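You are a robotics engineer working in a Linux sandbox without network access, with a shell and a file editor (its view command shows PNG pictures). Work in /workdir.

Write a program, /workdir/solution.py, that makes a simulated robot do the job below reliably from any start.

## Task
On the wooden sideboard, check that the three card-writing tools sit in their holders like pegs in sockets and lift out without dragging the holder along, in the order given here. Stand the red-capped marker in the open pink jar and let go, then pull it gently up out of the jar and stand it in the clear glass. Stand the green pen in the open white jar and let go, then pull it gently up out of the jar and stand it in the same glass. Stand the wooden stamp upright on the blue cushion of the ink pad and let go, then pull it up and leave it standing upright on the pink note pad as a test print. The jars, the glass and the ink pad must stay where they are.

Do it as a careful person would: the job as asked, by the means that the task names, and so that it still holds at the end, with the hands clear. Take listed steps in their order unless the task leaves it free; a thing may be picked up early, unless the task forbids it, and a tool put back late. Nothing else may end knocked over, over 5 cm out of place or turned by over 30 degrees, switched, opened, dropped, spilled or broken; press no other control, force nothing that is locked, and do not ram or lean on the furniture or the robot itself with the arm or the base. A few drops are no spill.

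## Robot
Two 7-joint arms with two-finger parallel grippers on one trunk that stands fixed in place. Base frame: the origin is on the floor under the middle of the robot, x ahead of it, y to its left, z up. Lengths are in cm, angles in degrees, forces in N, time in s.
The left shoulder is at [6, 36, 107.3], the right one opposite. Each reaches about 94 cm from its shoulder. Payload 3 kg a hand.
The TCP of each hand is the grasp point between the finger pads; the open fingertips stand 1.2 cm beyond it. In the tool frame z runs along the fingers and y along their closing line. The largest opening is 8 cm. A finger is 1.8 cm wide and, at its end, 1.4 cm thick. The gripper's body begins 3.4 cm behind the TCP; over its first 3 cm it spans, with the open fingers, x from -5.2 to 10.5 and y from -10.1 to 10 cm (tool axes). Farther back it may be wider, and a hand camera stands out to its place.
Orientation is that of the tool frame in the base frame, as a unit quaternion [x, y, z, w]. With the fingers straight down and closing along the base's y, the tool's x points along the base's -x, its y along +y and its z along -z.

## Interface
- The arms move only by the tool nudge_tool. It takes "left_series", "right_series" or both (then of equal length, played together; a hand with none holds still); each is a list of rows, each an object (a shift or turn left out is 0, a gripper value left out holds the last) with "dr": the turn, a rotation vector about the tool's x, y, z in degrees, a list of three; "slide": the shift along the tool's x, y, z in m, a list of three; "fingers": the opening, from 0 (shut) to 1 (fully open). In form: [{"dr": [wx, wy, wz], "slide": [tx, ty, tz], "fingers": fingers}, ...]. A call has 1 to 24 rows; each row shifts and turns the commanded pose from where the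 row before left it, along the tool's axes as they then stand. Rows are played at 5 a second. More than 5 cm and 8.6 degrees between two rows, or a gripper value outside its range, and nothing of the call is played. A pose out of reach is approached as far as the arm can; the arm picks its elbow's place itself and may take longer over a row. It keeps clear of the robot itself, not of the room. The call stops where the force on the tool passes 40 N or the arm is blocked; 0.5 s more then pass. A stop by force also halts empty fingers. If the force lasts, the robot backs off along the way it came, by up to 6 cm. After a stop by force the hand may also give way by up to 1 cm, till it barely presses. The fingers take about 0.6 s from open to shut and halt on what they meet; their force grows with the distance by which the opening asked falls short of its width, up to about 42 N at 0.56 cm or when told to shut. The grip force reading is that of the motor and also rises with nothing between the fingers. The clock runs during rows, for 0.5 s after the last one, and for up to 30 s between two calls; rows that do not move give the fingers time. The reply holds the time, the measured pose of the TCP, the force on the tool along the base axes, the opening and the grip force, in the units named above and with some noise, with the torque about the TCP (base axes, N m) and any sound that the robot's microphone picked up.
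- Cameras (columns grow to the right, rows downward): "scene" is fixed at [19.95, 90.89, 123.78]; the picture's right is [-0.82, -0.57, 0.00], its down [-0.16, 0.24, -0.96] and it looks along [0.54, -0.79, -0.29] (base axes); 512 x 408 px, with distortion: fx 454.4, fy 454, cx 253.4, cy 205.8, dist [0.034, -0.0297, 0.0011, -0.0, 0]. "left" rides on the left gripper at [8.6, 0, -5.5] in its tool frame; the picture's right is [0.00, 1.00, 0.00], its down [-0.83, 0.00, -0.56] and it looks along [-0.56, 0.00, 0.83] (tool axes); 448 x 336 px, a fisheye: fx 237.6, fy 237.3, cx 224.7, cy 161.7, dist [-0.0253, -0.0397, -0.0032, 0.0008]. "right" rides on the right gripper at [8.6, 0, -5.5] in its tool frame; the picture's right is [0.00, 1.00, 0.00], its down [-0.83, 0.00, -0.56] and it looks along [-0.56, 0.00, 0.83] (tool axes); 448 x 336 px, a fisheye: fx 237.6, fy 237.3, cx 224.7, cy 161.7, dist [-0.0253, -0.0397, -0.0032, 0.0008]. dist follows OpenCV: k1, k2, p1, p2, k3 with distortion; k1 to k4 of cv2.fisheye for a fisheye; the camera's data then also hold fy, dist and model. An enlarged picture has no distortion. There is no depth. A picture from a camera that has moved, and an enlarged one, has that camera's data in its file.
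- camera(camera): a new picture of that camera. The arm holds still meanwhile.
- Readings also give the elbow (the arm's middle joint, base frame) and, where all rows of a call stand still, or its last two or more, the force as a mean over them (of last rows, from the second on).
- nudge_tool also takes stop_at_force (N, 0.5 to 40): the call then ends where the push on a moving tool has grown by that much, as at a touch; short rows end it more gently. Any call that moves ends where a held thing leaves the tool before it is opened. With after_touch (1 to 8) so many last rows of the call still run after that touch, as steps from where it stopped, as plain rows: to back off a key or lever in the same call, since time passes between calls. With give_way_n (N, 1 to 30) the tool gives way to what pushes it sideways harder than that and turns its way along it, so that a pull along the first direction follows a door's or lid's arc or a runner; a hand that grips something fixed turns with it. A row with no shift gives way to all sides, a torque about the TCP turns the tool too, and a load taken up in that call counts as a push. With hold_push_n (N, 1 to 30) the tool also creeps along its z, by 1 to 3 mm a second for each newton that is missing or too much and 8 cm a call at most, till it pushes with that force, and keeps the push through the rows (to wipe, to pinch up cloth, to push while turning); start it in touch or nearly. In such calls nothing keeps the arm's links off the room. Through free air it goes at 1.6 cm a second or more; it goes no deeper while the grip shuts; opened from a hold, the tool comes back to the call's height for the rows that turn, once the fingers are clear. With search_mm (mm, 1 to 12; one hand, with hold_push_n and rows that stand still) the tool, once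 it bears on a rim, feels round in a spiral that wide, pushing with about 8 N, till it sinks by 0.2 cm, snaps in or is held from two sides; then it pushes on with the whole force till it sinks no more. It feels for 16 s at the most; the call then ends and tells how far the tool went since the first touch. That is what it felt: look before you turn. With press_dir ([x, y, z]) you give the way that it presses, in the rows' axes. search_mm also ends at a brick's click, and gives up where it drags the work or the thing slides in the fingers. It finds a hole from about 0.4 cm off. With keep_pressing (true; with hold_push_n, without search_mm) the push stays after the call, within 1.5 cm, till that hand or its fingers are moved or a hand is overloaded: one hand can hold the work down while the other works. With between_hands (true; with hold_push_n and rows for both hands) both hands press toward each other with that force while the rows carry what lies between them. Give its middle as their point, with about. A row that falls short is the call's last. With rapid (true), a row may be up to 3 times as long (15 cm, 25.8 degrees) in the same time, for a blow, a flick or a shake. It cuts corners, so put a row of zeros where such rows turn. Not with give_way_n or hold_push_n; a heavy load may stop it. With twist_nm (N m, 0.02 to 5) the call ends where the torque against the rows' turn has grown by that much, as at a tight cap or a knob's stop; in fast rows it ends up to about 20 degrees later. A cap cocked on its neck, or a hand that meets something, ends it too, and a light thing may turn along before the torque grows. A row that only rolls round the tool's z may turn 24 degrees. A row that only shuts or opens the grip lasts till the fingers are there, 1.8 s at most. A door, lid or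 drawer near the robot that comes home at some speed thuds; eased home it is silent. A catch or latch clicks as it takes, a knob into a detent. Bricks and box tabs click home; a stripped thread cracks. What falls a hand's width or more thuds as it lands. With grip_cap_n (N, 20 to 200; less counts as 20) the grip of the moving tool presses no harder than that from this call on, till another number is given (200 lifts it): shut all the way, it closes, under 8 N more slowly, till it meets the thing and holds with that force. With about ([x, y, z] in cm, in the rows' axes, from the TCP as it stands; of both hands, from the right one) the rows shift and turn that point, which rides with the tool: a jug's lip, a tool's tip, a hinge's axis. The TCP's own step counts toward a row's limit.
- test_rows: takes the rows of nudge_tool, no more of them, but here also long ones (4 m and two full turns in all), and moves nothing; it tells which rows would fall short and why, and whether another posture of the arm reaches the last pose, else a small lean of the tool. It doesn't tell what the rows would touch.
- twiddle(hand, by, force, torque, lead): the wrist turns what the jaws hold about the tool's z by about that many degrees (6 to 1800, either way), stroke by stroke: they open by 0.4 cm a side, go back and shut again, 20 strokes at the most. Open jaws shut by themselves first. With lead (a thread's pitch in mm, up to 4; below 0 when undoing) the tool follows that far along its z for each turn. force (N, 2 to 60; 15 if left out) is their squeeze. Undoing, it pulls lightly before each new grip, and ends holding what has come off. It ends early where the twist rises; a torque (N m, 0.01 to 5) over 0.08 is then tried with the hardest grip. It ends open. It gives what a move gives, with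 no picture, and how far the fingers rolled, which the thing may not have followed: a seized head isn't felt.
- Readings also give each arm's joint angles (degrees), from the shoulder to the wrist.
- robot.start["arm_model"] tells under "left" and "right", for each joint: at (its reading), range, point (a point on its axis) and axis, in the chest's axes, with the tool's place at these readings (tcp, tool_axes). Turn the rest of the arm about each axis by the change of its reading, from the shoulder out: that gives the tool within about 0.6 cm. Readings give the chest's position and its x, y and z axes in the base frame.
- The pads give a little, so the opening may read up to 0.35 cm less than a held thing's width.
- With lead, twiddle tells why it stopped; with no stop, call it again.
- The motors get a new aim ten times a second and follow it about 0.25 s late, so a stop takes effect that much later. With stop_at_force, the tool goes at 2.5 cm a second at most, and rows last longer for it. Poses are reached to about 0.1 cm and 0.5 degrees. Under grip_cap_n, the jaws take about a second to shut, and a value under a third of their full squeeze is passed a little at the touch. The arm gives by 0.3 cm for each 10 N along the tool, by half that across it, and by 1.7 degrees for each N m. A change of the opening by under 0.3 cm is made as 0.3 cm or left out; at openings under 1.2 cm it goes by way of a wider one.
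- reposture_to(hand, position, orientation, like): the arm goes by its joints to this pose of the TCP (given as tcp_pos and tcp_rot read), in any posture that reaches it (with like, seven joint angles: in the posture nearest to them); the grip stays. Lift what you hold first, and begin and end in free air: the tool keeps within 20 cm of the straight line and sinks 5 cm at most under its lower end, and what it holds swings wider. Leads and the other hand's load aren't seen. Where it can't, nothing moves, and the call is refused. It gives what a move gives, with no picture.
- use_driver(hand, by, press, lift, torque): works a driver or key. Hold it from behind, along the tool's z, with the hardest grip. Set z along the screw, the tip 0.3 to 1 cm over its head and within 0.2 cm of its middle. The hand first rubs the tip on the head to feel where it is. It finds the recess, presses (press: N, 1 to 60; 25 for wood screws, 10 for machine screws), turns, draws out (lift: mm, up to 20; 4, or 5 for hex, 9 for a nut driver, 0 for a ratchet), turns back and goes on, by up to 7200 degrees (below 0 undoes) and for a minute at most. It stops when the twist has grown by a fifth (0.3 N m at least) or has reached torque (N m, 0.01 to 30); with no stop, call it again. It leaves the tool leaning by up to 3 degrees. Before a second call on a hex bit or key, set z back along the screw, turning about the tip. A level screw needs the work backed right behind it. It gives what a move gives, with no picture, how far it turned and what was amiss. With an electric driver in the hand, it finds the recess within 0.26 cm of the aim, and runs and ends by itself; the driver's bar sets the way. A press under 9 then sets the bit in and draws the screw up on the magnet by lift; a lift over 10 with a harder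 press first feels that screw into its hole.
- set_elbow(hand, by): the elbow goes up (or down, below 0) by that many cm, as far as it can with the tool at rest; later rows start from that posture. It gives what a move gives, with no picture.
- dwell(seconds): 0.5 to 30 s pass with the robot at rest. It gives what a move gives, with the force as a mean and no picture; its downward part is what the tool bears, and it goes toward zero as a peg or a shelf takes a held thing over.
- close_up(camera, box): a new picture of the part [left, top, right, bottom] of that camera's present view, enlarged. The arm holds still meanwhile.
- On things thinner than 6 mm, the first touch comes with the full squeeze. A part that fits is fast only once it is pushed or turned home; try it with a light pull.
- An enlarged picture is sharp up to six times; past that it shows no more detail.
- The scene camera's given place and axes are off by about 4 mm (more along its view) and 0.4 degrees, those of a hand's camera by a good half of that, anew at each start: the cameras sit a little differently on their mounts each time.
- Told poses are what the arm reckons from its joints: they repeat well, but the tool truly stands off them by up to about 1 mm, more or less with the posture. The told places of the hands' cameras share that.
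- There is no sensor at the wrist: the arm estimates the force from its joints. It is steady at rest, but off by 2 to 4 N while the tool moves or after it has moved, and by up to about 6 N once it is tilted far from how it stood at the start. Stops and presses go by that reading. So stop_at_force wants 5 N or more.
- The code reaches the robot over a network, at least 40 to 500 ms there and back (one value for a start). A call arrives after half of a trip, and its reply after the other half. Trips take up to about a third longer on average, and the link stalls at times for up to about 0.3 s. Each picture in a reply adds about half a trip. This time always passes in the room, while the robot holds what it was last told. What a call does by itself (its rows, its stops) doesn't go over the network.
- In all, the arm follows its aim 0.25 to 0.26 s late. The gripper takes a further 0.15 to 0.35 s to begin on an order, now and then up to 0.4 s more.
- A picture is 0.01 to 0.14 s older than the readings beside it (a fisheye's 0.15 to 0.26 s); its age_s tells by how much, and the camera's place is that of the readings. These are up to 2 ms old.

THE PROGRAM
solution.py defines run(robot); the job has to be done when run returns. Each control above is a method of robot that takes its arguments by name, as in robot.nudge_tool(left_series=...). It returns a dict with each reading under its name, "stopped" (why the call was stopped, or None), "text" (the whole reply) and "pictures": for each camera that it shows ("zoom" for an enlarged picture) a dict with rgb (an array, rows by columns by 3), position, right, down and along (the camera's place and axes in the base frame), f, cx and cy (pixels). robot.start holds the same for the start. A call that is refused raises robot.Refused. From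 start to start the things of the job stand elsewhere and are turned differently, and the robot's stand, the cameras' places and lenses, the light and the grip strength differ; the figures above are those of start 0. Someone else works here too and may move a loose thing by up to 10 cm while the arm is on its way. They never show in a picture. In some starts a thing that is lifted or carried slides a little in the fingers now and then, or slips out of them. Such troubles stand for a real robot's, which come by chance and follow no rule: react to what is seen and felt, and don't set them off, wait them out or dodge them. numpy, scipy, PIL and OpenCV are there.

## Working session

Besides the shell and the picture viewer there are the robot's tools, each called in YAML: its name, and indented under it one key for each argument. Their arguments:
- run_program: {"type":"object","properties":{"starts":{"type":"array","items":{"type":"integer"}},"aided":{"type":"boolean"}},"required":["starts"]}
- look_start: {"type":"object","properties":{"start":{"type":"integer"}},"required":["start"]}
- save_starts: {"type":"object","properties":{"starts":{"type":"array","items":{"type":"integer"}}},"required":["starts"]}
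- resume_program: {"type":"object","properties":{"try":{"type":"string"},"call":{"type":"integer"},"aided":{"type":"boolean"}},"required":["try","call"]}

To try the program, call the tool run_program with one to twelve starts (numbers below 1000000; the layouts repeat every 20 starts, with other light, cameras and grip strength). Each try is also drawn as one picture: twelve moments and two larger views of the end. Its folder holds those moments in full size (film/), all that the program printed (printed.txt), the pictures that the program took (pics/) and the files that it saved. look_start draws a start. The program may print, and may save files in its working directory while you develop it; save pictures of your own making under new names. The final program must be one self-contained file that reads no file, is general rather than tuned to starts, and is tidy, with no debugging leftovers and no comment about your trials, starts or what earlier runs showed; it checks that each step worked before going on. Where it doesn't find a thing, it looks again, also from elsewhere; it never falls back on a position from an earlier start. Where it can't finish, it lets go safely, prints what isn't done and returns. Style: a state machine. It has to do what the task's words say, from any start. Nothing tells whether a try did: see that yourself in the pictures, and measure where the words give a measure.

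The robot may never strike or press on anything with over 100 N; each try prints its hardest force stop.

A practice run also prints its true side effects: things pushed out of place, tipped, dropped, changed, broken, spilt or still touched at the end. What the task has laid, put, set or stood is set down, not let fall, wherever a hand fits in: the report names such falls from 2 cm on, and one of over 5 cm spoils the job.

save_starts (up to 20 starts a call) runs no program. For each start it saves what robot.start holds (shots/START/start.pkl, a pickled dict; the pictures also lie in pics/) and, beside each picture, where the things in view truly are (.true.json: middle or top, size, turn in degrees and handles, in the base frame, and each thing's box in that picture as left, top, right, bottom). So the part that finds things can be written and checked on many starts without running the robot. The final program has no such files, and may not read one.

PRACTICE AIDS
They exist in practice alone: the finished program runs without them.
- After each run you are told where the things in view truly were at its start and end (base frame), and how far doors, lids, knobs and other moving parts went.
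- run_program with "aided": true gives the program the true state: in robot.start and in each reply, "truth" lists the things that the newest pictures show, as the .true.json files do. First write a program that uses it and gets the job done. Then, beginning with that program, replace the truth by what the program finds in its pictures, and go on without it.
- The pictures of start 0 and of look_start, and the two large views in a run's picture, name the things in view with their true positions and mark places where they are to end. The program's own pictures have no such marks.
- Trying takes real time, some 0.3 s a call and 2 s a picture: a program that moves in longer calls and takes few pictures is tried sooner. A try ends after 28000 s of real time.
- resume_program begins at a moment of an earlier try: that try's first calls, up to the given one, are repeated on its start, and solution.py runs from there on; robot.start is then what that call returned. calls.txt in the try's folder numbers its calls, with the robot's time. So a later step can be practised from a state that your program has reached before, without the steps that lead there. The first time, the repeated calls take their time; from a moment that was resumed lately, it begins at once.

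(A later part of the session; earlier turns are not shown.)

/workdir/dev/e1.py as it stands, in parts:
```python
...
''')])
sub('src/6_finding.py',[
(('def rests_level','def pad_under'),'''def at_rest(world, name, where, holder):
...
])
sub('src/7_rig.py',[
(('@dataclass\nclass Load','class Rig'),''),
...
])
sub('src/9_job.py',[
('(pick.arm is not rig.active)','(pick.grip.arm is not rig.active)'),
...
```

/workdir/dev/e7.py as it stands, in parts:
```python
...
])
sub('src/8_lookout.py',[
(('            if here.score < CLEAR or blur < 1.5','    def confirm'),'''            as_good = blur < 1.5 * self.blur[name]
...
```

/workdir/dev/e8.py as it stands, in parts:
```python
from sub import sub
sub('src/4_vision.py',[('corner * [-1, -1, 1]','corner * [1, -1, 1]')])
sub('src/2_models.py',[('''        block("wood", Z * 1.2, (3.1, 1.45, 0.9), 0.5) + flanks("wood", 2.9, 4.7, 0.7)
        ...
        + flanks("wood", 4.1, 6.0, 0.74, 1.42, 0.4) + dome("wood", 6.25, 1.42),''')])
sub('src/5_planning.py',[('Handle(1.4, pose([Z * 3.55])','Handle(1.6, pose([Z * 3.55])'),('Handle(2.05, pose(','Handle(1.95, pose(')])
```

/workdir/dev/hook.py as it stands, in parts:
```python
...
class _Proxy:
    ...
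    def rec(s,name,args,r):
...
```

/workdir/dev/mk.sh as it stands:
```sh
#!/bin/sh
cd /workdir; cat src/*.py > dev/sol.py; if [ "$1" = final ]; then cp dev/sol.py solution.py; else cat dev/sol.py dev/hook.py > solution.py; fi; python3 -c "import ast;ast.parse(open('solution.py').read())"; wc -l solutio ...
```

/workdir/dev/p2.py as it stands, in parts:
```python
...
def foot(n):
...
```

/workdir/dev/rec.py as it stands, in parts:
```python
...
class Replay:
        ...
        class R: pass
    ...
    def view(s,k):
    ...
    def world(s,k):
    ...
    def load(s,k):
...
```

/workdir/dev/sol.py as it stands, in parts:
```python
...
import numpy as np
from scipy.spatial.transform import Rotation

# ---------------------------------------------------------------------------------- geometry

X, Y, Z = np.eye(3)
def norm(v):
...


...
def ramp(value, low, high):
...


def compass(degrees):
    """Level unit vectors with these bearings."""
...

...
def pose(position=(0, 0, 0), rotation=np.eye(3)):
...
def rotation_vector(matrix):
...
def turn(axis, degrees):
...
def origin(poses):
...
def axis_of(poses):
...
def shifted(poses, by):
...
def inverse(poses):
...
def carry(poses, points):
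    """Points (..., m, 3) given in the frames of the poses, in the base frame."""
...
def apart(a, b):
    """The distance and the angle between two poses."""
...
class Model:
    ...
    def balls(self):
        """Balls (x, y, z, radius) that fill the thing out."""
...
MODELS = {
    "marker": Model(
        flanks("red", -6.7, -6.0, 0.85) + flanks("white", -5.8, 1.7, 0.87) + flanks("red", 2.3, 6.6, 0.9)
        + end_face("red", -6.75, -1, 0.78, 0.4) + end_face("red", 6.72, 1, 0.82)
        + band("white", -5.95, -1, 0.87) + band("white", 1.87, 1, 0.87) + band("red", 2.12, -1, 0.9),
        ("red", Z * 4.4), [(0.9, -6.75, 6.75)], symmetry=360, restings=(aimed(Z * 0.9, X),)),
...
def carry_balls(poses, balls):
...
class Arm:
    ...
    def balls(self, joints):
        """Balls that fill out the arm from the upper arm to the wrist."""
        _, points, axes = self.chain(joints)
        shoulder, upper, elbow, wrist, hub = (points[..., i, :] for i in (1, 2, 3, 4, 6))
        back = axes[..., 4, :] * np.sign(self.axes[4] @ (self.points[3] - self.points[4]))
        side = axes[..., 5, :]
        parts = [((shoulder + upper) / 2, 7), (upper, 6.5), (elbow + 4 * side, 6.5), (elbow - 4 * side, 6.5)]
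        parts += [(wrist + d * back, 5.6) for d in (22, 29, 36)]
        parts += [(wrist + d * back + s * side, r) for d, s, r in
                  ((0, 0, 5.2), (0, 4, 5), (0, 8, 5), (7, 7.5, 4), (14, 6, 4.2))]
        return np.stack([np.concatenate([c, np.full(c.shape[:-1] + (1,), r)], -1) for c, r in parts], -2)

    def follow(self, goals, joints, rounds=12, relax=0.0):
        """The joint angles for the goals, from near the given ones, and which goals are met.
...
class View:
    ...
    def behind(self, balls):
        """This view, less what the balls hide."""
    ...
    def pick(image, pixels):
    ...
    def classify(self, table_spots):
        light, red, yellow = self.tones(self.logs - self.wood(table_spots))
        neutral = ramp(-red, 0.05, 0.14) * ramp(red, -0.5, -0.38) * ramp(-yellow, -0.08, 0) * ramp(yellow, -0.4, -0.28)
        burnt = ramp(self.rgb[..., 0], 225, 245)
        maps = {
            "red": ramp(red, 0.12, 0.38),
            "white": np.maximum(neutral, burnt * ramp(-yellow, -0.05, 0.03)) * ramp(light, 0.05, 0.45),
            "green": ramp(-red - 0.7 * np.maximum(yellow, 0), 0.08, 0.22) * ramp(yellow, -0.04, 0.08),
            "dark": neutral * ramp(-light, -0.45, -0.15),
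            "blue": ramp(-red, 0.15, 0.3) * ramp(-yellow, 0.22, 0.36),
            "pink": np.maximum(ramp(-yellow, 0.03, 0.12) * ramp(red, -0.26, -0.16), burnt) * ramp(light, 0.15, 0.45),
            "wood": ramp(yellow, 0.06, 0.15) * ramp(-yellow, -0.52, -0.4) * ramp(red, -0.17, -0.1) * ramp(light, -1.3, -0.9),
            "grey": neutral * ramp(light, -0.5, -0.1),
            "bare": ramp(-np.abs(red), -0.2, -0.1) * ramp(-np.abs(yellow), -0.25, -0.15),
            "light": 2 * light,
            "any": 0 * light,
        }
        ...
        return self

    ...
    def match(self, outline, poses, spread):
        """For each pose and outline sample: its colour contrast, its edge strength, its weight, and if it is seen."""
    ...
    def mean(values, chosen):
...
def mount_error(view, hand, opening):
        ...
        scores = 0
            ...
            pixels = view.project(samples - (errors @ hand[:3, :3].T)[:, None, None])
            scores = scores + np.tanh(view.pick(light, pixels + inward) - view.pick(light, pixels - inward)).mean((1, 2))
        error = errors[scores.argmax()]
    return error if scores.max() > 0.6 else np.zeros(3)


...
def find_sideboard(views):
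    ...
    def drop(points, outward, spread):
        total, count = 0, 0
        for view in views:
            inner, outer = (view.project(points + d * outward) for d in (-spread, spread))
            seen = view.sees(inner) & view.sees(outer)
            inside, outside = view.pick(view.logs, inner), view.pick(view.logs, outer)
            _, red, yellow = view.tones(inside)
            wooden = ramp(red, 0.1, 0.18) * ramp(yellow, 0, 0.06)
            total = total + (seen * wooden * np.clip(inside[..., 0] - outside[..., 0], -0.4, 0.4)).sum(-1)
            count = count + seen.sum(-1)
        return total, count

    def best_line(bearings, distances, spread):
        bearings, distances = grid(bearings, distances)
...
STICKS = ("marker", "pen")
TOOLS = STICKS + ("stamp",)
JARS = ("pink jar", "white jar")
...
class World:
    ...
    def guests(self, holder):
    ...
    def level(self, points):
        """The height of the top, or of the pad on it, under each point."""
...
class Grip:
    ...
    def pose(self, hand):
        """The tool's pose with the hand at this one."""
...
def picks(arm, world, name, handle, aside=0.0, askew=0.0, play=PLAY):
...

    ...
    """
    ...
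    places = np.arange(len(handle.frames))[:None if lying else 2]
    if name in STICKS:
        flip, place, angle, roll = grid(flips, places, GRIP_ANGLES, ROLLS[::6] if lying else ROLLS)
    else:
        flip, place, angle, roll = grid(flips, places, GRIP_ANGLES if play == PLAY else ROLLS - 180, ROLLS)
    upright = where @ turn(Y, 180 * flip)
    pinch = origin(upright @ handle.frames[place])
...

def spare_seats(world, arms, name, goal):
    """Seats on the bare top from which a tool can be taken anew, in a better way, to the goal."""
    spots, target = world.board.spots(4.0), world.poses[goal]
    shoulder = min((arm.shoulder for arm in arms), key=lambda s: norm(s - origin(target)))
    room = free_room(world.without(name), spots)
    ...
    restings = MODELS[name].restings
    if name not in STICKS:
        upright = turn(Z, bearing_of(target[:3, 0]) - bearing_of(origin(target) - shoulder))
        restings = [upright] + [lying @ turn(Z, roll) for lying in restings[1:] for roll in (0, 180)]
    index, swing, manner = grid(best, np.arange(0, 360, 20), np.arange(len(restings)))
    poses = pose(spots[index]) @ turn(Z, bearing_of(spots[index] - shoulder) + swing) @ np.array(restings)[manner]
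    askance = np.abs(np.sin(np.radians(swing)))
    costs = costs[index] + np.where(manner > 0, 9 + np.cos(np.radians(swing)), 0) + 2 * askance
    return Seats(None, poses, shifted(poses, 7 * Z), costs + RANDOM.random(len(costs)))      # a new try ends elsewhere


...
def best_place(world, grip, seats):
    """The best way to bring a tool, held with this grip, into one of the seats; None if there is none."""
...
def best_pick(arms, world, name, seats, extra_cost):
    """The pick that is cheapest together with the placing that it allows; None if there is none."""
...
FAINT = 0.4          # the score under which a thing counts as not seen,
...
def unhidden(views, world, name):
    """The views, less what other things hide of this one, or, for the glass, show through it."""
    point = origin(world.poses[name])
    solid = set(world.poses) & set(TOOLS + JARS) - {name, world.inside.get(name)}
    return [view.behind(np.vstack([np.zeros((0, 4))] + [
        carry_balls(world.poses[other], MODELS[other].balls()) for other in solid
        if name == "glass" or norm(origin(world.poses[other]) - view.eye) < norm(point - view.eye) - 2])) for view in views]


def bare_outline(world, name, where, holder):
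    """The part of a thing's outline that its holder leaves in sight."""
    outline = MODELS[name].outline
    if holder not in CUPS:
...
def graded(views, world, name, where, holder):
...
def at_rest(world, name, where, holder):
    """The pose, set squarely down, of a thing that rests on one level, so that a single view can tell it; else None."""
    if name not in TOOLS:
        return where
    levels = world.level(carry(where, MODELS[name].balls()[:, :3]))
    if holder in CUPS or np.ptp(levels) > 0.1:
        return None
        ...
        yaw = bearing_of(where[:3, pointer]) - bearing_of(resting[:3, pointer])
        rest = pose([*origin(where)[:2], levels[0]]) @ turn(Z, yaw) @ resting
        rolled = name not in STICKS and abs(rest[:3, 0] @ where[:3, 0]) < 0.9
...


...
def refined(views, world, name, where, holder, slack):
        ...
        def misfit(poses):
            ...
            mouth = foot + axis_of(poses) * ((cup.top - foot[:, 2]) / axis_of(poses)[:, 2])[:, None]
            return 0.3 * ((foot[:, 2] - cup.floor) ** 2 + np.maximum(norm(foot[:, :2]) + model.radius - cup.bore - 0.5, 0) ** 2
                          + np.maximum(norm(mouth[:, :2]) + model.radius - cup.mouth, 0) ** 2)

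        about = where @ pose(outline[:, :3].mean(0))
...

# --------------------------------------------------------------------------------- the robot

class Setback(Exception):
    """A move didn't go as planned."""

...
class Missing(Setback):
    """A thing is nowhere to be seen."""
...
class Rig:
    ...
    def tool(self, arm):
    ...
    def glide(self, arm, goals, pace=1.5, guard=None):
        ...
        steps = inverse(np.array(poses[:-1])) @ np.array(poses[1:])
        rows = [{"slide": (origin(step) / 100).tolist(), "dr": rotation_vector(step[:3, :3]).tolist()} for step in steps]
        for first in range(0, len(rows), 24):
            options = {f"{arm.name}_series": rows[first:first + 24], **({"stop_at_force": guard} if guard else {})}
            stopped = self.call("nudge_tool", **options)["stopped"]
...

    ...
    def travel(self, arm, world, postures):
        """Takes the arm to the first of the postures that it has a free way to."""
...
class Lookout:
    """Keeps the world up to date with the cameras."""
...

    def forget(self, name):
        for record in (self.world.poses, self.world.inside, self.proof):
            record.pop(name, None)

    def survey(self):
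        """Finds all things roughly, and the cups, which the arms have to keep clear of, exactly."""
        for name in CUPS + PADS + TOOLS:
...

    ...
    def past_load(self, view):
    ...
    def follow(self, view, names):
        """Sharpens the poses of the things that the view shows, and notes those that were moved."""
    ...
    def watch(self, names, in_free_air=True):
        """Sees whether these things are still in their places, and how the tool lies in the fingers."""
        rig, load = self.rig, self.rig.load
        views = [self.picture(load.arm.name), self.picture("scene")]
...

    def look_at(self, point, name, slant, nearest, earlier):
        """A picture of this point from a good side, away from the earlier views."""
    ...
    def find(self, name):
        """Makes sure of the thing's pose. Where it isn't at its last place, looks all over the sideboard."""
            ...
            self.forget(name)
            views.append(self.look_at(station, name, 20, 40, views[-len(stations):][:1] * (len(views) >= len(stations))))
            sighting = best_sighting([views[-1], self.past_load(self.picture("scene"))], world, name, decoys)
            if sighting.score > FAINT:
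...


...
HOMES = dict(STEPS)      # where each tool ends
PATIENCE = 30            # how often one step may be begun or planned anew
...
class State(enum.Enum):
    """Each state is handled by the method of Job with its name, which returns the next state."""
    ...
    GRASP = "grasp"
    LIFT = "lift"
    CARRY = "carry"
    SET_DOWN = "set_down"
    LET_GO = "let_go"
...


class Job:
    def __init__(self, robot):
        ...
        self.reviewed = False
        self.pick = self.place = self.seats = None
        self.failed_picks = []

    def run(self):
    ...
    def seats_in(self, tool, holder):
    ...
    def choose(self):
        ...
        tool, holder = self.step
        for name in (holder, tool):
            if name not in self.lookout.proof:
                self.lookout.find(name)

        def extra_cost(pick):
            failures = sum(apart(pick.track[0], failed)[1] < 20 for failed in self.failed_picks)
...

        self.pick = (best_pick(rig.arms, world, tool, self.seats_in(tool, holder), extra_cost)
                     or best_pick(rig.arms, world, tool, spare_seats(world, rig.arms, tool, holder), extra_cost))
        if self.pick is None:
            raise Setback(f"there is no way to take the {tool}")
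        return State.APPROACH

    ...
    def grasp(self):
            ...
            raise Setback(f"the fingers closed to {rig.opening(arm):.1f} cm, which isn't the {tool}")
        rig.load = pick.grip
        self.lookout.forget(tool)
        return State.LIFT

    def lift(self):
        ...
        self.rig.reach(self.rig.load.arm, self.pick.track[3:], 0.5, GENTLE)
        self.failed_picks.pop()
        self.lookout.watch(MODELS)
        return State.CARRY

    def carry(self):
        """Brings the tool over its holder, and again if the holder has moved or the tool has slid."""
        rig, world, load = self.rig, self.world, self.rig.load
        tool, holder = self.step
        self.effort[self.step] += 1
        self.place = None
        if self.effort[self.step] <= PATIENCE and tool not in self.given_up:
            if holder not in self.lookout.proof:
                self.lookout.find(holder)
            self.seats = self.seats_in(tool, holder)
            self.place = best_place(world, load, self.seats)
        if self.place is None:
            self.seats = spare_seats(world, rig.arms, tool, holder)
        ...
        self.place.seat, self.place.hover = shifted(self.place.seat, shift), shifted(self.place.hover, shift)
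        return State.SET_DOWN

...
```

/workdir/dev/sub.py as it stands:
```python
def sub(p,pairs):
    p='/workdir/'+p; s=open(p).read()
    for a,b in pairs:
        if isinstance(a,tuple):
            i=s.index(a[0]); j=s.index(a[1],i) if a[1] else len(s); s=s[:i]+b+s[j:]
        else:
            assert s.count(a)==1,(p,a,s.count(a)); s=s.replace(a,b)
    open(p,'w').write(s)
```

```bash
cd /workdir/dev; cat > q1.py <<'EOF'
import re,sys,glob,os
from rec import *
for run in sorted(glob.glob('/workdir/runs/013_*')):
    run=os.path.basename(run); R=Replay(run); out=[]
    lines=open(f'/workdir/runs/{run}/log.txt').read().split('\n')
    for l in lines:
        m=re.match(r"\s*[\d.]+ c(\d+)\s+LIFT \('(\w+)', '([\w ]+)'\)",l)
        if m and m.group(3) in('glass','note pad'):
            k=int(m.group(1)); src={'marker':'pink jar','pen':'white jar','stamp':'ink pad'}[m.group(2)]
            ks=[i for i in range(k+1,len(R.rec)) if R.rec[i][0]=='camera'][:2]
            w=R.world(ks[0]); load=R.load(ks[0])
            if load is None: continue
            vs=[R.view(i) for i in ks]
            vs=[v.behind(carry_balls(R.rig.tool(load.arm),load.balls())) for v in vs]
            vs=unhidden(vs,w,src)
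            s=[graded([v],w,src,w.poses[src],None) for v in vs]+[graded(vs,w,src,w.poses[src],None)]
            out.append(src[:5]+' '+' '.join('%.2f/%.1f'%(x.score,x.seen) for x in s))
    print(run,' | '.join(out))
EOF
export OMP_NUM_THREADS=1; python3 q1.py
```

```text
013_start10 pink  1.16/0.7 0.23/0.9 0.63/1.6 | white 1.20/0.8 0.26/1.0 0.71/1.8 | ink p 0.64/0.6 0.62/1.0 0.63/1.6
013_start12 pink  0.13/0.3 0.10/1.0 0.14/1.3 | white 0.62/0.8 0.46/1.0 0.54/1.8 | ink p 0.98/0.7 0.82/1.0 0.89/1.7
013_start13 pink  1.05/0.7 0.14/1.0 0.55/1.7 | white 0.83/0.4 0.28/1.0 0.54/1.4 | ink p 0.80/0.7 0.20/0.7 0.53/1.5
013_start16 pink  0.96/0.7 0.02/1.0 0.43/1.7 | white 0.87/0.9 0.36/0.9 0.61/1.8 | ink p 0.96/0.7 0.62/0.9 0.80/1.6
013_start17 pink  0.72/0.7 0.50/1.0 0.59/1.7 | white 1.00/0.8 0.56/1.0 0.76/1.8 | ink p 1.01/0.5 0.09/0.5 0.64/1.0
013_start18 pink  0.92/0.8 0.09/0.9 0.52/1.6 | white 0.88/0.8 0.11/1.0 0.49/1.8 | ink p 0.97/0.7 0.15/1.0 0.54/1.7
013_start19 pink  0.77/0.3 0.75/1.0 0.87/1.3 | white 1.21/0.8 0.73/1.0 0.96/1.8 | ink p 0.88/0.8 0.75/1.0 0.82/1.8
013_start20 pink  1.04/0.7 0.63/1.0 0.83/1.7 | white 0.99/0.4 0.36/1.0 0.62/1.4 | ink p 0.81/0.8 0.68/1.0 0.75/1.8
013_start22 pink  0.75/0.8 0.16/1.0 0.42/1.8 | white 0.86/0.8 0.41/1.0 0.63/1.8 | ink p 0.68/0.5 0.70/0.8 0.72/1.3
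013_start23 pink  0.62/0.7 0.19/1.0 0.37/1.7 | white 1.04/0.8 0.28/0.9 0.64/1.7 | ink p 0.98/0.8 0.74/1.0 0.86/1.8
013_start24 pink  0.88/0.7 0.26/1.0 0.53/1.7 | white 1.09/0.9 0.35/1.0 0.71/1.9 | ink p 0.88/0.8 0.81/0.8 0.85/1.6 | ink p 0.28/0.2 0.77/0.6 0.80/0.8 | ink p 0.00/0.0 0.81/0.8 0.81/0.8
013_start5 pink  0.51/0.3 0.10/1.0 0.30/1.3 | white 0.79/0.3 0.14/0.9 0.42/1.3 | ink p 0.79/0.7 1.01/0.9 0.91/1.6
```

```bash
cd /workdir; cp -r src src_bak4; cd dev; cat > e9.py <<'EOF'
from sub import sub
sub('src/6_finding.py',[
('''    solid = set(world.poses) & set(TOOLS + JARS) - {name, world.inside.get(name)}
    return [view.behind(np.vstack([np.zeros((0, 4))] + [
        carry_balls(world.poses[other], MODELS[other].balls()) for other in solid
        if name == "glass" or norm(origin(world.poses[other]) - view.eye) < norm(point - view.eye) - 2])) for view in views]
''','''    solid = set(world.poses) & set(TOOLS + JARS) - {name, world.inside.get(name)}

    def in_front(eye):
        depth = np.inf if name == "glass" else norm(point - eye) - 2
        return [carry_balls(world.poses[other], MODELS[other].balls())
                for other in solid if norm(origin(world.poses[other]) - eye) < depth]

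    return [view.behind(np.vstack([np.zeros((0, 4))] + in_front(view.eye))) for view in views]
'''),
('''    """The pose, set squarely down, of a thing that rests on one level, so that a single view can tell it; else None."""
''','''    """The pose, set squarely down, of a thing that rests on one level, where one view can tell it; else None."""
'''),
('''    levels = world.level(carry(where, MODELS[name].balls()[:, :3]))
''','''    toppled = name not in STICKS and axis_of(where)[2] < 0.9
    centres = carry(where, MODELS[name].balls()[:, :3])
    levels = world.level(centres[:, None] + 1.3 * toppled * compass(np.arange(0, 360, 90)))
'''),
('levels[0]]) @ turn(Z, yaw)','levels.max()]) @ turn(Z, yaw)'),
('''            return 0.3 * ((foot[:, 2] - cup.floor) ** 2 + np.maximum(norm(foot[:, :2]) + model.radius - cup.bore - 0.5, 0) ** 2
                          + np.maximum(norm(mouth[:, :2]) + model.radius - cup.mouth, 0) ** 2)
''','''            through_wall = np.maximum(norm(foot[:, :2]) + model.radius - cup.bore - 0.5, 0)
            through_rim = np.maximum(norm(mouth[:, :2]) + model.radius - cup.mouth, 0)
            return 0.3 * ((foot[:, 2] - cup.floor) ** 2 + through_wall ** 2 + through_rim ** 2)
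'''),
])
sub('src/4_vision.py',[
('''            "wood": ramp(yellow, 0.06, 0.15) * ramp(-yellow, -0.52, -0.4) * ramp(red, -0.17, -0.1) * ramp(light, -1.3, -0.9),
''','''            "wood": golden * ramp(red, -0.17, -0.1) * ramp(light, -1.3, -0.9),
'''),
('''        burnt = ramp(''','''        golden = ramp(yellow, 0.06, 0.15) * ramp(-yellow, -0.52, -0.4)
        burnt = ramp('''),
('''            scores = scores + np.tanh(view.pick(light, pixels + inward) - view.pick(light, pixels - inward)).mean((1, 2))
''','''            contrast = view.pick(light, pixels + inward) - view.pick(light, pixels - inward)
            scores = scores + np.tanh(contrast).mean((1, 2))
'''),
])
sub('src/5_planning.py',[
('''    if name in STICKS:
        cramped = itertools.product(handles, (-2, -1, 0, 1, 2), (-24, -12, 0, 12, 24), (0.9,)) if abs(slope) < 0.1 else ()
    else:
        cramped = itertools.product(handles if slope < 0.9 else handles[:1], (0,), (0,), (1.1, 0.6))
''','''    if name not in STICKS:
        cramped = itertools.product(handles if slope < 0.9 else handles[:1], (0,), (0,), (1.1, 0.6))
    elif abs(slope) < 0.1:
        cramped = itertools.product(handles, (-2, -1, 0, 1, 2), (-24, -12, 0, 12, 24), (0.9,))
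    else:
        cramped = ()
'''),
])
sub('src/7_rig.py',[
('''        rows = [{"slide": (origin(step) / 100).tolist(), "dr": rotation_vector(step[:3, :3]).tolist()} for step in steps]
''','''        rows = [{"slide": (origin(step) / 100).tolist(), "dr": rotation_vector(step[:3, :3]).tolist()}
                for step in steps]
'''),
])
sub('src/8_lookout.py',[
('''            views.append(self.look_at(station, name, 20, 40, views[-len(stations):][:1] * (len(views) >= len(stations))))
''','''            earlier = [views[-len(stations)]] if len(views) >= len(stations) else []
            views.append(self.look_at(station, name, 20, 40, earlier))
'''),
('''        """Sees whether these things are still in their places, and how the tool lies in the fingers."""
''','''        """Sees if these things are still in their places, and how the tool lies in the fingers. Returns the views."""
'''),
('''        for view in views:
            self.follow(view, names)

''','''        for view in views:
            self.follow(view, names)
        return [self.past_load(view) for view in views]

    def in_place(self, name, views):
        """Whether one of the views shows the holder where it is believed to be."""
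        world = self.world
        return any(graded([view], world, name, world.poses[name], None).score > FAINT
                   for view in unhidden(views, world, name))

'''),
])
sub('src/9_job.py',[
('''    LIFT = "lift"
''','''    LIFT = "lift"
    INSPECT = "inspect"
'''),
('''        self.pick = self.place = self.seats = None
''','''        self.pick = self.place = self.seats = None
        self.source = None       # the holder that the tool is taken from
'''),
('''        rig.load = pick.grip
        self.lookout.forget(tool)
''','''        rig.load, self.source = pick.grip, self.world.inside[tool]
        self.lookout.forget(tool)
'''),
('''        self.failed_picks.pop()
        self.lookout.watch(MODELS)
        return State.CARRY
''','''        self.failed_picks.pop()
        return State.INSPECT

    def inspect(self):
        """Sees that the tool has come along, and that its holder has not."""
        world, tool, source = self.world, self.step[0], self.source
        before = world.poses.get(source)
        views = self.lookout.watch(MODELS)
        if before is not None:
            if not self.lookout.in_place(source, views):
                self.lookout.find(source)
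            shift = apart(world.poses[source], before)[0]
            verdict = "stayed in its place" if shift < 1.5 else f"stands {shift:.0f} cm from where it was"
            print(f"The {tool} lifted out, and the {source} {verdict}.")
        return State.CARRY
'''),
])
EOF
python3 e9.py; cd ..; dev/mk.sh; awk 'length>120{print FILENAME": "FNR": "length}' src/*.py
cat > dev/lint.py <<'EOF'
import ast,re,sys
src=open('/workdir/dev/sol.py').read(); t=ast.parse(src)
names={}
for n in ast.walk(t):
    if isinstance(n,ast.Name) and isinstance(n.ctx,ast.Load): names[n.id]=names.get(n.id,0)+1
    if isinstance(n,ast.Attribute) and isinstance(n.ctx,ast.Load): names[n.attr]=names.get(n.attr,0)+1
for n in ast.walk(t):
    if isinstance(n,(ast.FunctionDef,ast.ClassDef)) and n.name not in names and not n.name.startswith('__'): print('unused def',n.name)
    if isinstance(n,(ast.Import,ast.ImportFrom)):
        for a in n.names:
            if (a.asname or a.name) not in names: print('unused import',a.name)
    if isinstance(n,ast.Attribute) and isinstance(n.ctx,ast.Store) and n.attr not in names: print('unused attr',n.attr)
    if isinstance(n,ast.AnnAssign) and n.target.id not in names: print('unused field',n.target.id)
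    if isinstance(n,ast.FunctionDef):
        st={x.id for x in ast.walk(n) if isinstance(x,ast.Name) and isinstance(x.ctx,ast.Store)}|{a.arg for a in n.args.args}
        ld={x.id for x in ast.walk(n) if isinstance(x,ast.Name) and isinstance(x.ctx,ast.Load)}
        if st-ld-{'_','self'}: print('unused local in',n.name,st-ld-{'_','self'})
for n in t.body:
    if isinstance(n,ast.Assign):
        for x in ast.walk(n):
            if isinstance(x,ast.Name) and isinstance(x.ctx,ast.Store) and x.id not in names: print('unused const',x.id)
import builtins
defined=set(dir(builtins))
for n in ast.walk(t):
    if isinstance(n,ast.Name) and isinstance(n.ctx,ast.Store): defined.add(n.id)
    if isinstance(n,(ast.FunctionDef,ast.ClassDef)): defined.add(n.name)
    if isinstance(n,ast.arg): defined.add(n.arg)
    if isinstance(n,ast.alias): defined.add(n.asname or n.name)
    if isinstance(n,ast.ExceptHandler) and n.name: defined.add(n.name)
for n in ast.walk(t):
    if isinstance(n,ast.Name) and n.id not in defined: print('undefined',n.id,n.lineno)
L=src.split('\n')
for i,l in enumerate(L):
    if l!=l.rstrip(): print('trailing',i+1)
    if re.match(r'(def |class |@|# ---)',l) and not L[i-1].startswith('@') and (L[i-1] or L[i-2]): print('blank lines before',i+1,l[:50])
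    if i>2 and not(L[i] or L[i-1] or L[i-2]): print('3 blanks',i+1)
EOF
python3 dev/lint.py
```

```text
1930 solution.py
unused local in balls {'hub'}
unused def choose
unused def approach
unused def grasp
unused def lift
unused def inspect
unused def set_down
unused def let_go
unused def check
unused def recover
unused def review
unused def abandon
unused def finish
blank lines before 20 # ------------------------------------------------
blank lines before 1269 class Setback(Exception):
```

```bash
cd /workdir/dev; cat > e10.py <<'EOF'
from sub import sub
sub('src/1_geometry.py',[('import Rotation\n\n# ---','import Rotation\n\n\n# ---')])
sub('src/3_arm.py',[('shoulder, upper, elbow, wrist, hub = (points[..., i, :] for i in (1, 2, 3, 4, 6))','shoulder, upper, elbow, wrist = (points[..., i, :] for i in (1, 2, 3, 4))')])
sub('src/7_rig.py',[('the robot\n\nclass Setback','the robot\n\n\nclass Setback')])
sub('src/5_planning.py',[
('''def spare_seats(world, arms, name, goal):
    """Seats on the bare top from which a tool can be taken anew, in a better way, to the goal."""
    spots, target = world.board.spots(4.0), world.poses[goal]
''','''def spare_seats(world, arms, name, target):
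    """Seats on the bare top from which a tool can be taken anew, in a better way, to a holder at the target pose."""
    spots = world.board.spots(4.0)
'''),
])
sub('src/8_lookout.py',[
('''    def forget(self, name):
        for record in (self.world.poses, self.world.inside, self.proof):
            record.pop(name, None)
''','''    def forget(self, name):
        """Drops what is known of the thing, and of what stands in or on it."""
        for thing in [name] + self.world.guests(name):
            for record in (self.world.poses, self.world.inside, self.proof):
                record.pop(thing, None)
'''),
])
sub('src/9_job.py',[
('''    def survey(self):
''','''    def make_sure(self, holder):
        """Finds the holder, and the tools that were put away in it, unless their poses are sure."""
        put_away = [tool for tool in STICKS if HOMES[tool] == holder and (tool, holder) in self.done]
        for name in [holder] + put_away:
            if name not in self.lookout.proof and name not in self.given_up:
                self.lookout.find(name)

    def survey(self):
'''),
('''        for name in (holder, tool):
            if name not in self.lookout.proof:
                self.lookout.find(name)

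''','''        self.make_sure(holder)
        if tool not in self.lookout.proof:
            self.lookout.find(tool)

'''),
('''        self.pick = (best_pick(rig.arms, world, tool, self.seats_in(tool, holder), extra_cost)
                     or best_pick(rig.arms, world, tool, spare_seats(world, rig.arms, tool, holder), extra_cost))
        if self.pick is None:
''','''        self.pick = best_pick(rig.arms, world, tool, self.seats_in(tool, holder), extra_cost)
        if self.pick is None:
            seats = spare_seats(world, rig.arms, tool, world.poses[holder])
            self.pick = best_pick(rig.arms, world, tool, seats, extra_cost)
        if self.pick is None:
'''),
(('''        self.place = None
        if self.effort[self.step] <= PATIENCE''','''        return State.SET_DOWN'''),'''        if self.effort[self.step] > 2 * PATIENCE:
            return State.ABANDON
        self.place = None
        if self.effort[self.step] <= PATIENCE and tool not in self.given_up:
            self.make_sure(holder)
            self.seats = self.seats_in(tool, holder)
            self.place = best_place(world, load, self.seats)
        if self.place is None:
            self.seats = spare_seats(world, rig.arms, tool, world.poses.get(holder, rig.tool(load.arm)))
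            self.place = best_place(world, load, self.seats)
        if self.place is None:
            raise Setback(f"there is no place for the {tool}")
        rig.travel(load.arm, world, [self.place.joints])
        hand, before = load.hand, dict(world.poses)
        self.lookout.watch(MODELS)
        if apart(inverse(load.hand), inverse(hand))[0] > 1.0:
            return State.CARRY
        if self.seats.holder:
            if holder not in self.lookout.proof:
                return State.CARRY
            shift = origin(world.poses[holder]) - origin(before[holder])
            self.place.seat, self.place.hover = shifted(self.place.seat, shift), shifted(self.place.hover, shift)
'''),
])
EOF
python3 e10.py; cd ..; dev/mk.sh; awk 'length>120{print FILENAME": "FNR": "length}' src/*.py; python3 dev/lint.py | grep -v 'unused def'; grep -n spare_seats dev/*.py | grep -v 'sol.py\|e[0-9]*.py'
```

```text
1947 solution.py
dev/c2.py:10:    for p in origin(spare_seats(w,arms,'stamp','ink pad').poses): cv2.circle(im,px(p),2,(0,180,0),-1)
dev/lib.py:35:                s2=spare_seats(w,arms,n,h); p2=best_pick(arms,w,n,s2,lambda p:0)
dev/p4.py:28:    print(c,origin(w.poses['stamp']),[[len(picks(a,w,'stamp',h,0,0,0.6)) for a in arms] for h in HANDLES['stamp']],'shoulder d',[norm(a.shoulder-origin(w.poses['stamp'])).round() for a in arms],'spare',len(spare_seats(w,arms,'stamp','ink pad').poses))
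```

```bash
cd /workdir; sed -i 's/s2=spare_seats(w,arms,n,h)/s2=spare_seats(w,arms,n,w.poses[h])/' dev/lib.py; python3 - <<'EOF'
import pickle
for s in (2,3,7):
    d=pickle.load(open(f'shots/{s}/start.pkl','rb')); print(s,d['left_tcp_pos'])
EOF
cat > dev/fault.py <<'EOF'

# ======================= fault injection =======================
_carry=Job.carry; _ONCE=set()
def _fault_carry(j):
    x=j.rig.robot.start['left_tcp_pos'][0]; first=j.step not in _ONCE; _ONCE.add(j.step)
    if abs(x-XA)<0.15:
        if first and j.step==('pen','white jar'):
            L('FAULT holder missing'); j.lookout.forget('white jar'); raise Missing('white jar')
        if first and j.step==('stamp','note pad'):
            L('FAULT patience'); j.effort[j.step]=99
    else:
        if first and j.step[1] in('glass','note pad'):
            L('FAULT forget',j.step[1]); j.lookout.forget(j.step[1])
    return _carry(j)
Job.carry=_fault_carry
Lookout.in_place=lambda l,n,v:False
EOF
```

```text
2 [49.39, 47.29, 120.75]
3 [42.05, 31.03, 118.31]
7 [41.73, 33.79, 116.48]
```

```bash
cd /workdir; (cat dev/sol.py dev/hook.py dev/fault.py; echo 'XA=49.39') > solution.py; python3 -c "import ast;ast.parse(open('solution.py').read())"
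```

```text
(no output)
```

run_program:
  starts: [2,3]
  aided: true

```text
start 2: the program ran to its end; ended at 280 s after 152 calls; force stops 0; side effects: none; picture: runs/014_start2/film.png
truly, at the start (base frame, cm): marker pen middle [66.3, 30.3, 82.9], turned 13.0 degrees; empty salts jar middle [74.3, 21.6, 85.4], turned 104.0 degrees; water glass middle [92.6, 37.7, 86.6], turned 179.0 degrees; pen middle [65.5, 44.8, 82.5], turned -163.0 degrees; empty lotion jar middle [90.2, 49.2, 85.4], turned -50.0 degrees; rubber stamp middle [55.7, -6.2, 85.8], turned 172.0 degrees; ink pad top [88.6, 6.3, 83.4], turned 164.0 degrees; sticky notes middle [58.9, 15.8, 82.5], turned -54.0 degrees; ink pad middle [87.6, 2.8, 82.8], turned 164.0 degrees
truly, at the end (base frame, cm): marker pen middle [91.7, 37.0, 89.3], turned 30.0 degrees; empty salts jar middle [74.3, 21.6, 85.4], turned 104.0 degrees; water glass middle [92.6, 37.7, 86.6], turned 179.0 degrees; pen middle [64.7, 38.5, 82.5], turned -178.0 degrees; empty lotion jar middle [90.2, 49.2, 85.4], turned -50.0 degrees; rubber stamp middle [72.1, 8.6, 85.8], turned 169.0 degrees; ink pad top [88.6, 6.2, 83.4], turned 164.0 degrees; sticky notes middle [58.9, 15.8, 82.5], turned -54.0 degrees; ink pad middle [87.6, 2.8, 82.8], turned 164.0 degrees
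truly, parts that move: top left sideboard drawer slides from 0 (shut) to 328 (open) mm: 0 at the start, 0 to 0 on the way, 0 at the end; middle left sideboard drawer slides from 0 (shut) to 328 (open) mm: 0 at the start, 0 to 0 on the way, 0 at the end; sideboard door turns from 0 (shut) to 108 (open) degrees: 0 at the start, 0 to 0 on the way, 0 at the end
The marker stands in the pink jar.
The marker lifted out, and the pink jar stayed in its place.
The marker stands in the glass.
carry: the white jar is nowhere to be seen
The stamp stands on the ink pad.
The stamp lifted out, and the ink pad stayed in its place.
Not done: the pen into or onto the white jar.
Not done: the pen into or onto the glass.
Not done: the stamp into or onto the note pad.

start 3: the program ran to its end; ended at 455 s after 245 calls; force stops 0; side effects: none; picture: runs/014_start3/film.png
truly, at the start (base frame, cm): marker pen middle [64.3, 16.5, 82.9], turned 105.0 degrees; empty salts jar middle [76.3, 14.0, 85.4], turned 16.0 degrees; water glass middle [75.7, 29.6, 86.6], turned 51.0 degrees; pen middle [59.7, 35.9, 82.5], turned -131.0 degrees; empty lotion jar middle [79.9, 41.5, 85.4], turned 49.0 degrees; rubber stamp middle [55.8, -25.1, 85.8], turned -12.0 degrees; ink pad top [83.3, 0.0, 83.4], turned -77.0 degrees; sticky notes middle [67.0, -0.1, 82.5], turned 148.0 degrees; ink pad middle [86.8, 0.8, 82.8], turned -77.0 degrees; narrow bubble mailer middle [75.4, -22.0, 82.3]
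truly, at the end (base frame, cm): marker pen middle [74.5, 29.4, 89.2], turned -150.0 degrees; empty salts jar middle [76.2, 13.9, 85.4], turned 16.0 degrees; water glass middle [75.7, 29.6, 86.6], turned 51.0 degrees; pen middle [77.1, 30.5, 89.0], turned -104.0 degrees; empty lotion jar middle [79.8, 41.5, 85.4], turned 49.0 degrees; rubber stamp middle [67.0, -0.1, 86.8], turned 57.0 degrees; ink pad top [83.3, 0.0, 83.4], turned -77.0 degrees; sticky notes middle [67.0, -0.1, 82.5], turned 148.0 degrees; ink pad middle [86.8, 0.8, 82.8], turned -77.0 degrees
truly, parts that move: top left sideboard drawer slides from 0 (shut) to 328 (open) mm: 0 at the start, 0 to 0 on the way, 0 at the end; middle left sideboard drawer slides from 0 (shut) to 328 (open) mm: 0 at the start, 0 to 0 on the way, 0 at the end; top middle sideboard drawer slides from 0 (shut) to 328 (open) mm: 0 at the start, 0 to 0 on the way, 0 at the end
The marker stands in the pink jar.
The marker lifted out, and the pink jar stayed in its place.
The marker stands in the glass.
The pen stands in the white jar.
The pen lifted out, and the white jar stayed in its place.
The pen stands in the glass.
The stamp stands on the ink pad.
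The stamp lifted out, and the ink pad stayed in its place.
The stamp stands on the note pad.
```

```bash
cd /workdir; dev/mk.sh; cat dev/p2.py; cat dev/lib.py; cat dev/p1.py
```

```text
1947 solution.py
from lib import *
import collections
def foot(n):
    if n in STICKS: z=np.linspace(-7,7,15); return np.stack([0*z,0*z,z,0*z+MODELS[n].radius],1)
    if n in CUPS: return np.array([[0,0,0,MODELS[n].radius]])
    h={'stamp':(3.1,1.45,0),'note pad':(3.8,3.8,0),'ink pad':(5.5,7.2,3.6)}[n]
    x,y=grid(np.linspace(-h[0],h[0],9),np.linspace(-h[1],h[1],9)+h[2]); return np.stack([x,y,0*x,0*x],1)
def gap2(a,b): return (norm(a[:,None,:2]-b[None,:,:2])-a[:,None,3]-b[None,:,3]).min()
if __name__=='__main__':
  G=collections.defaultdict(list); L=collections.defaultdict(list)
  for s in range(20):
    st,w,arms=true_world(s)
    B={n:carry_balls(p,foot(n)) for n,p in w.poses.items()}
    for a,b in itertools.combinations(B,2): G[a,b].append(gap2(B[a],B[b]))
    for n,p in w.poses.items(): L[n].append(np.r_[w.board.local(origin(p))[:2],min(norm(origin(p)[:2]-a.shoulder[:2]) for a in arms)])
  print(', '.join('%s-%s %.1f'%(a[:5],b[:5],min(v)) for (a,b),v in G.items()))
  for n,v in L.items(): v=np.array(v); print(n,v.min(0).round(),v.max(0).round())
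  for s in (10,19):
    st,w,arms=true_world(s); name='marker'; where=w.poses[name]
    others = World(w.board, {n: p for n, p in w.poses.items() if n != name})
    for flip in (0,1):
      for h in (4.5,3,.5):
        row=''
        for ang in (-75,90,80,70,60,52,45):
            ts=where@turn(Y,180*flip)@turn(Z,np.array([0,180]))@pose(h*Z)@turn(Y,180-ang)@pose(-PAD*Z)
            r=w.sunk(ts,5.2); ts=shifted(ts,np.outer(r,Z)); t=ts[np.argmin(axis_of(ts)[:,2]+0)] if ang==90 else ts[np.argmin(axis_of(ts)[:,2])]
            q,m=arms[0].solve(t[None]); row+='%4d: %.1f %d %3d |'%(ang,others.hand_gap(t,5.2),m[0],q[0,3])
        print(s,flip,h,row)
import glob,sys,types
sys.path.insert(0,'/workdir/dev')
def source(): return ''.join(open(f).read() for f in sorted(glob.glob('/workdir/src/*.py')))
open('/workdir/dev/sol.py','w').write(source())
from sol import *
import truth, pickle, time
def tool_of(r,h): return pose(r[h+'_tcp_pos'],Rotation.from_quat(r[h+'_tcp_rot']).as_matrix())
def robot_balls(st,r=None):
    r=r or st
    return np.vstack([b for h in ('left','right') for b in (Arm(h,st).balls(np.array(r[h+'_joint angles'])),carry_balls(tool_of(r,h),hand_balls(r[h+'_grip_width'])))])
def true_pose(n,t,H=82.0):
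    c=np.array(t.get('centre',t.get('top')),float); c[2]=H
    return pose(c)@turn(Z,t['yaw'])@MODELS[n].restings[0]
def true_world(s):
    st,T=truth.load(s)
    b=find_sideboard([View(p,robot_balls(st)) for p in st['pictures'].values()])
    w=World(b,{n:true_pose(n,T[n]) for n in MODELS})
    spots=b.spots(2.0); vs=[View(p,robot_balls(st)).classify(spots) for p in st['pictures'].values()]
    w.clutter=spots[np.max([v.colour_at('bare',spots)[0] for v in vs],0)<0.3]
    return st,w,[Arm(h,st) for h in ('left','right')]
def describe(g):
    f=g[:3,:3].T@-Z
    return 's%.1f b%d'%(g[2,3],round(np.degrees(np.arctan2(f[0],f[2]))))
def rest_of(w,n,h,seat):
    cup=MODELS[h]; base=origin(w.poses[h]); d=unit(axis_of(seat)*[1,1,0]); r=MODELS[n].radius
    return standing(n,base-(cup.bore-r)*d+Z*(cup.floor+.2),base+(cup.mouth-r)*d+Z*cup.top)
def plan_steps(w,arms,steps,tries=4):
    out=''
    for n,h in steps:
        for k in range(tries):
            t=time.time()
            seats=cup_seats(w,arms,n,h) if h in CUPS else pad_seats(w,h)
            p=best_pick(arms,w,n,seats,lambda p:0)
            if p is None:
                s2=spare_seats(w,arms,n,w.poses[h]); p2=best_pick(arms,w,n,s2,lambda p:0)
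                if p2 is None: return out+' |FAIL '+n+' '+h
                pl=best_place(w,p2.grip,s2); w.poses[n]=pl.seat; w.inside.pop(n,None)
                r=at_rest(w,n,pl.seat,None); w.poses[n]=pl.seat if r is None else r
                out+=' |STAGE %s w%.1f %s %.1f+%.1f ->%s %s %.0fs'%(p2.grip.arm.name[0],p2.grip.handle.width,describe(p2.grip.hand),p2.cost,pl.cost,origin(pl.seat).round()[:2],'up' if axis_of(pl.seat)[2]>.9 else 'lying',time.time()-t); continue
            pl=best_place(w,p.grip,seats)
            out+=' |%s w%.1f %s %.1f+%.1f %.0fs'%(p.grip.arm.name[0],p.grip.handle.width,describe(p.grip.hand),p.cost,pl.cost,time.time()-t)
            w.poses[n]=rest_of(w,n,h,pl.seat) if h in CUPS else pl.seat; w.inside[n]=h
            break
        else: return out+' |FAIL(loop) '+n+' '+h
    return out
def plan_all(w,arms): return plan_steps(w,arms,STEPS)
from lib import *
def one(s):
    st,w,arms=true_world(s)
    return '%2d'%s+plan_all(w,arms)
if __name__=='__main__':
    from multiprocessing import Pool
    cv2.setNumThreads(1)
    for o in Pool(2).imap(one,range(int(sys.argv[1]),int(sys.argv[2]))): print(o,flush=True)
```

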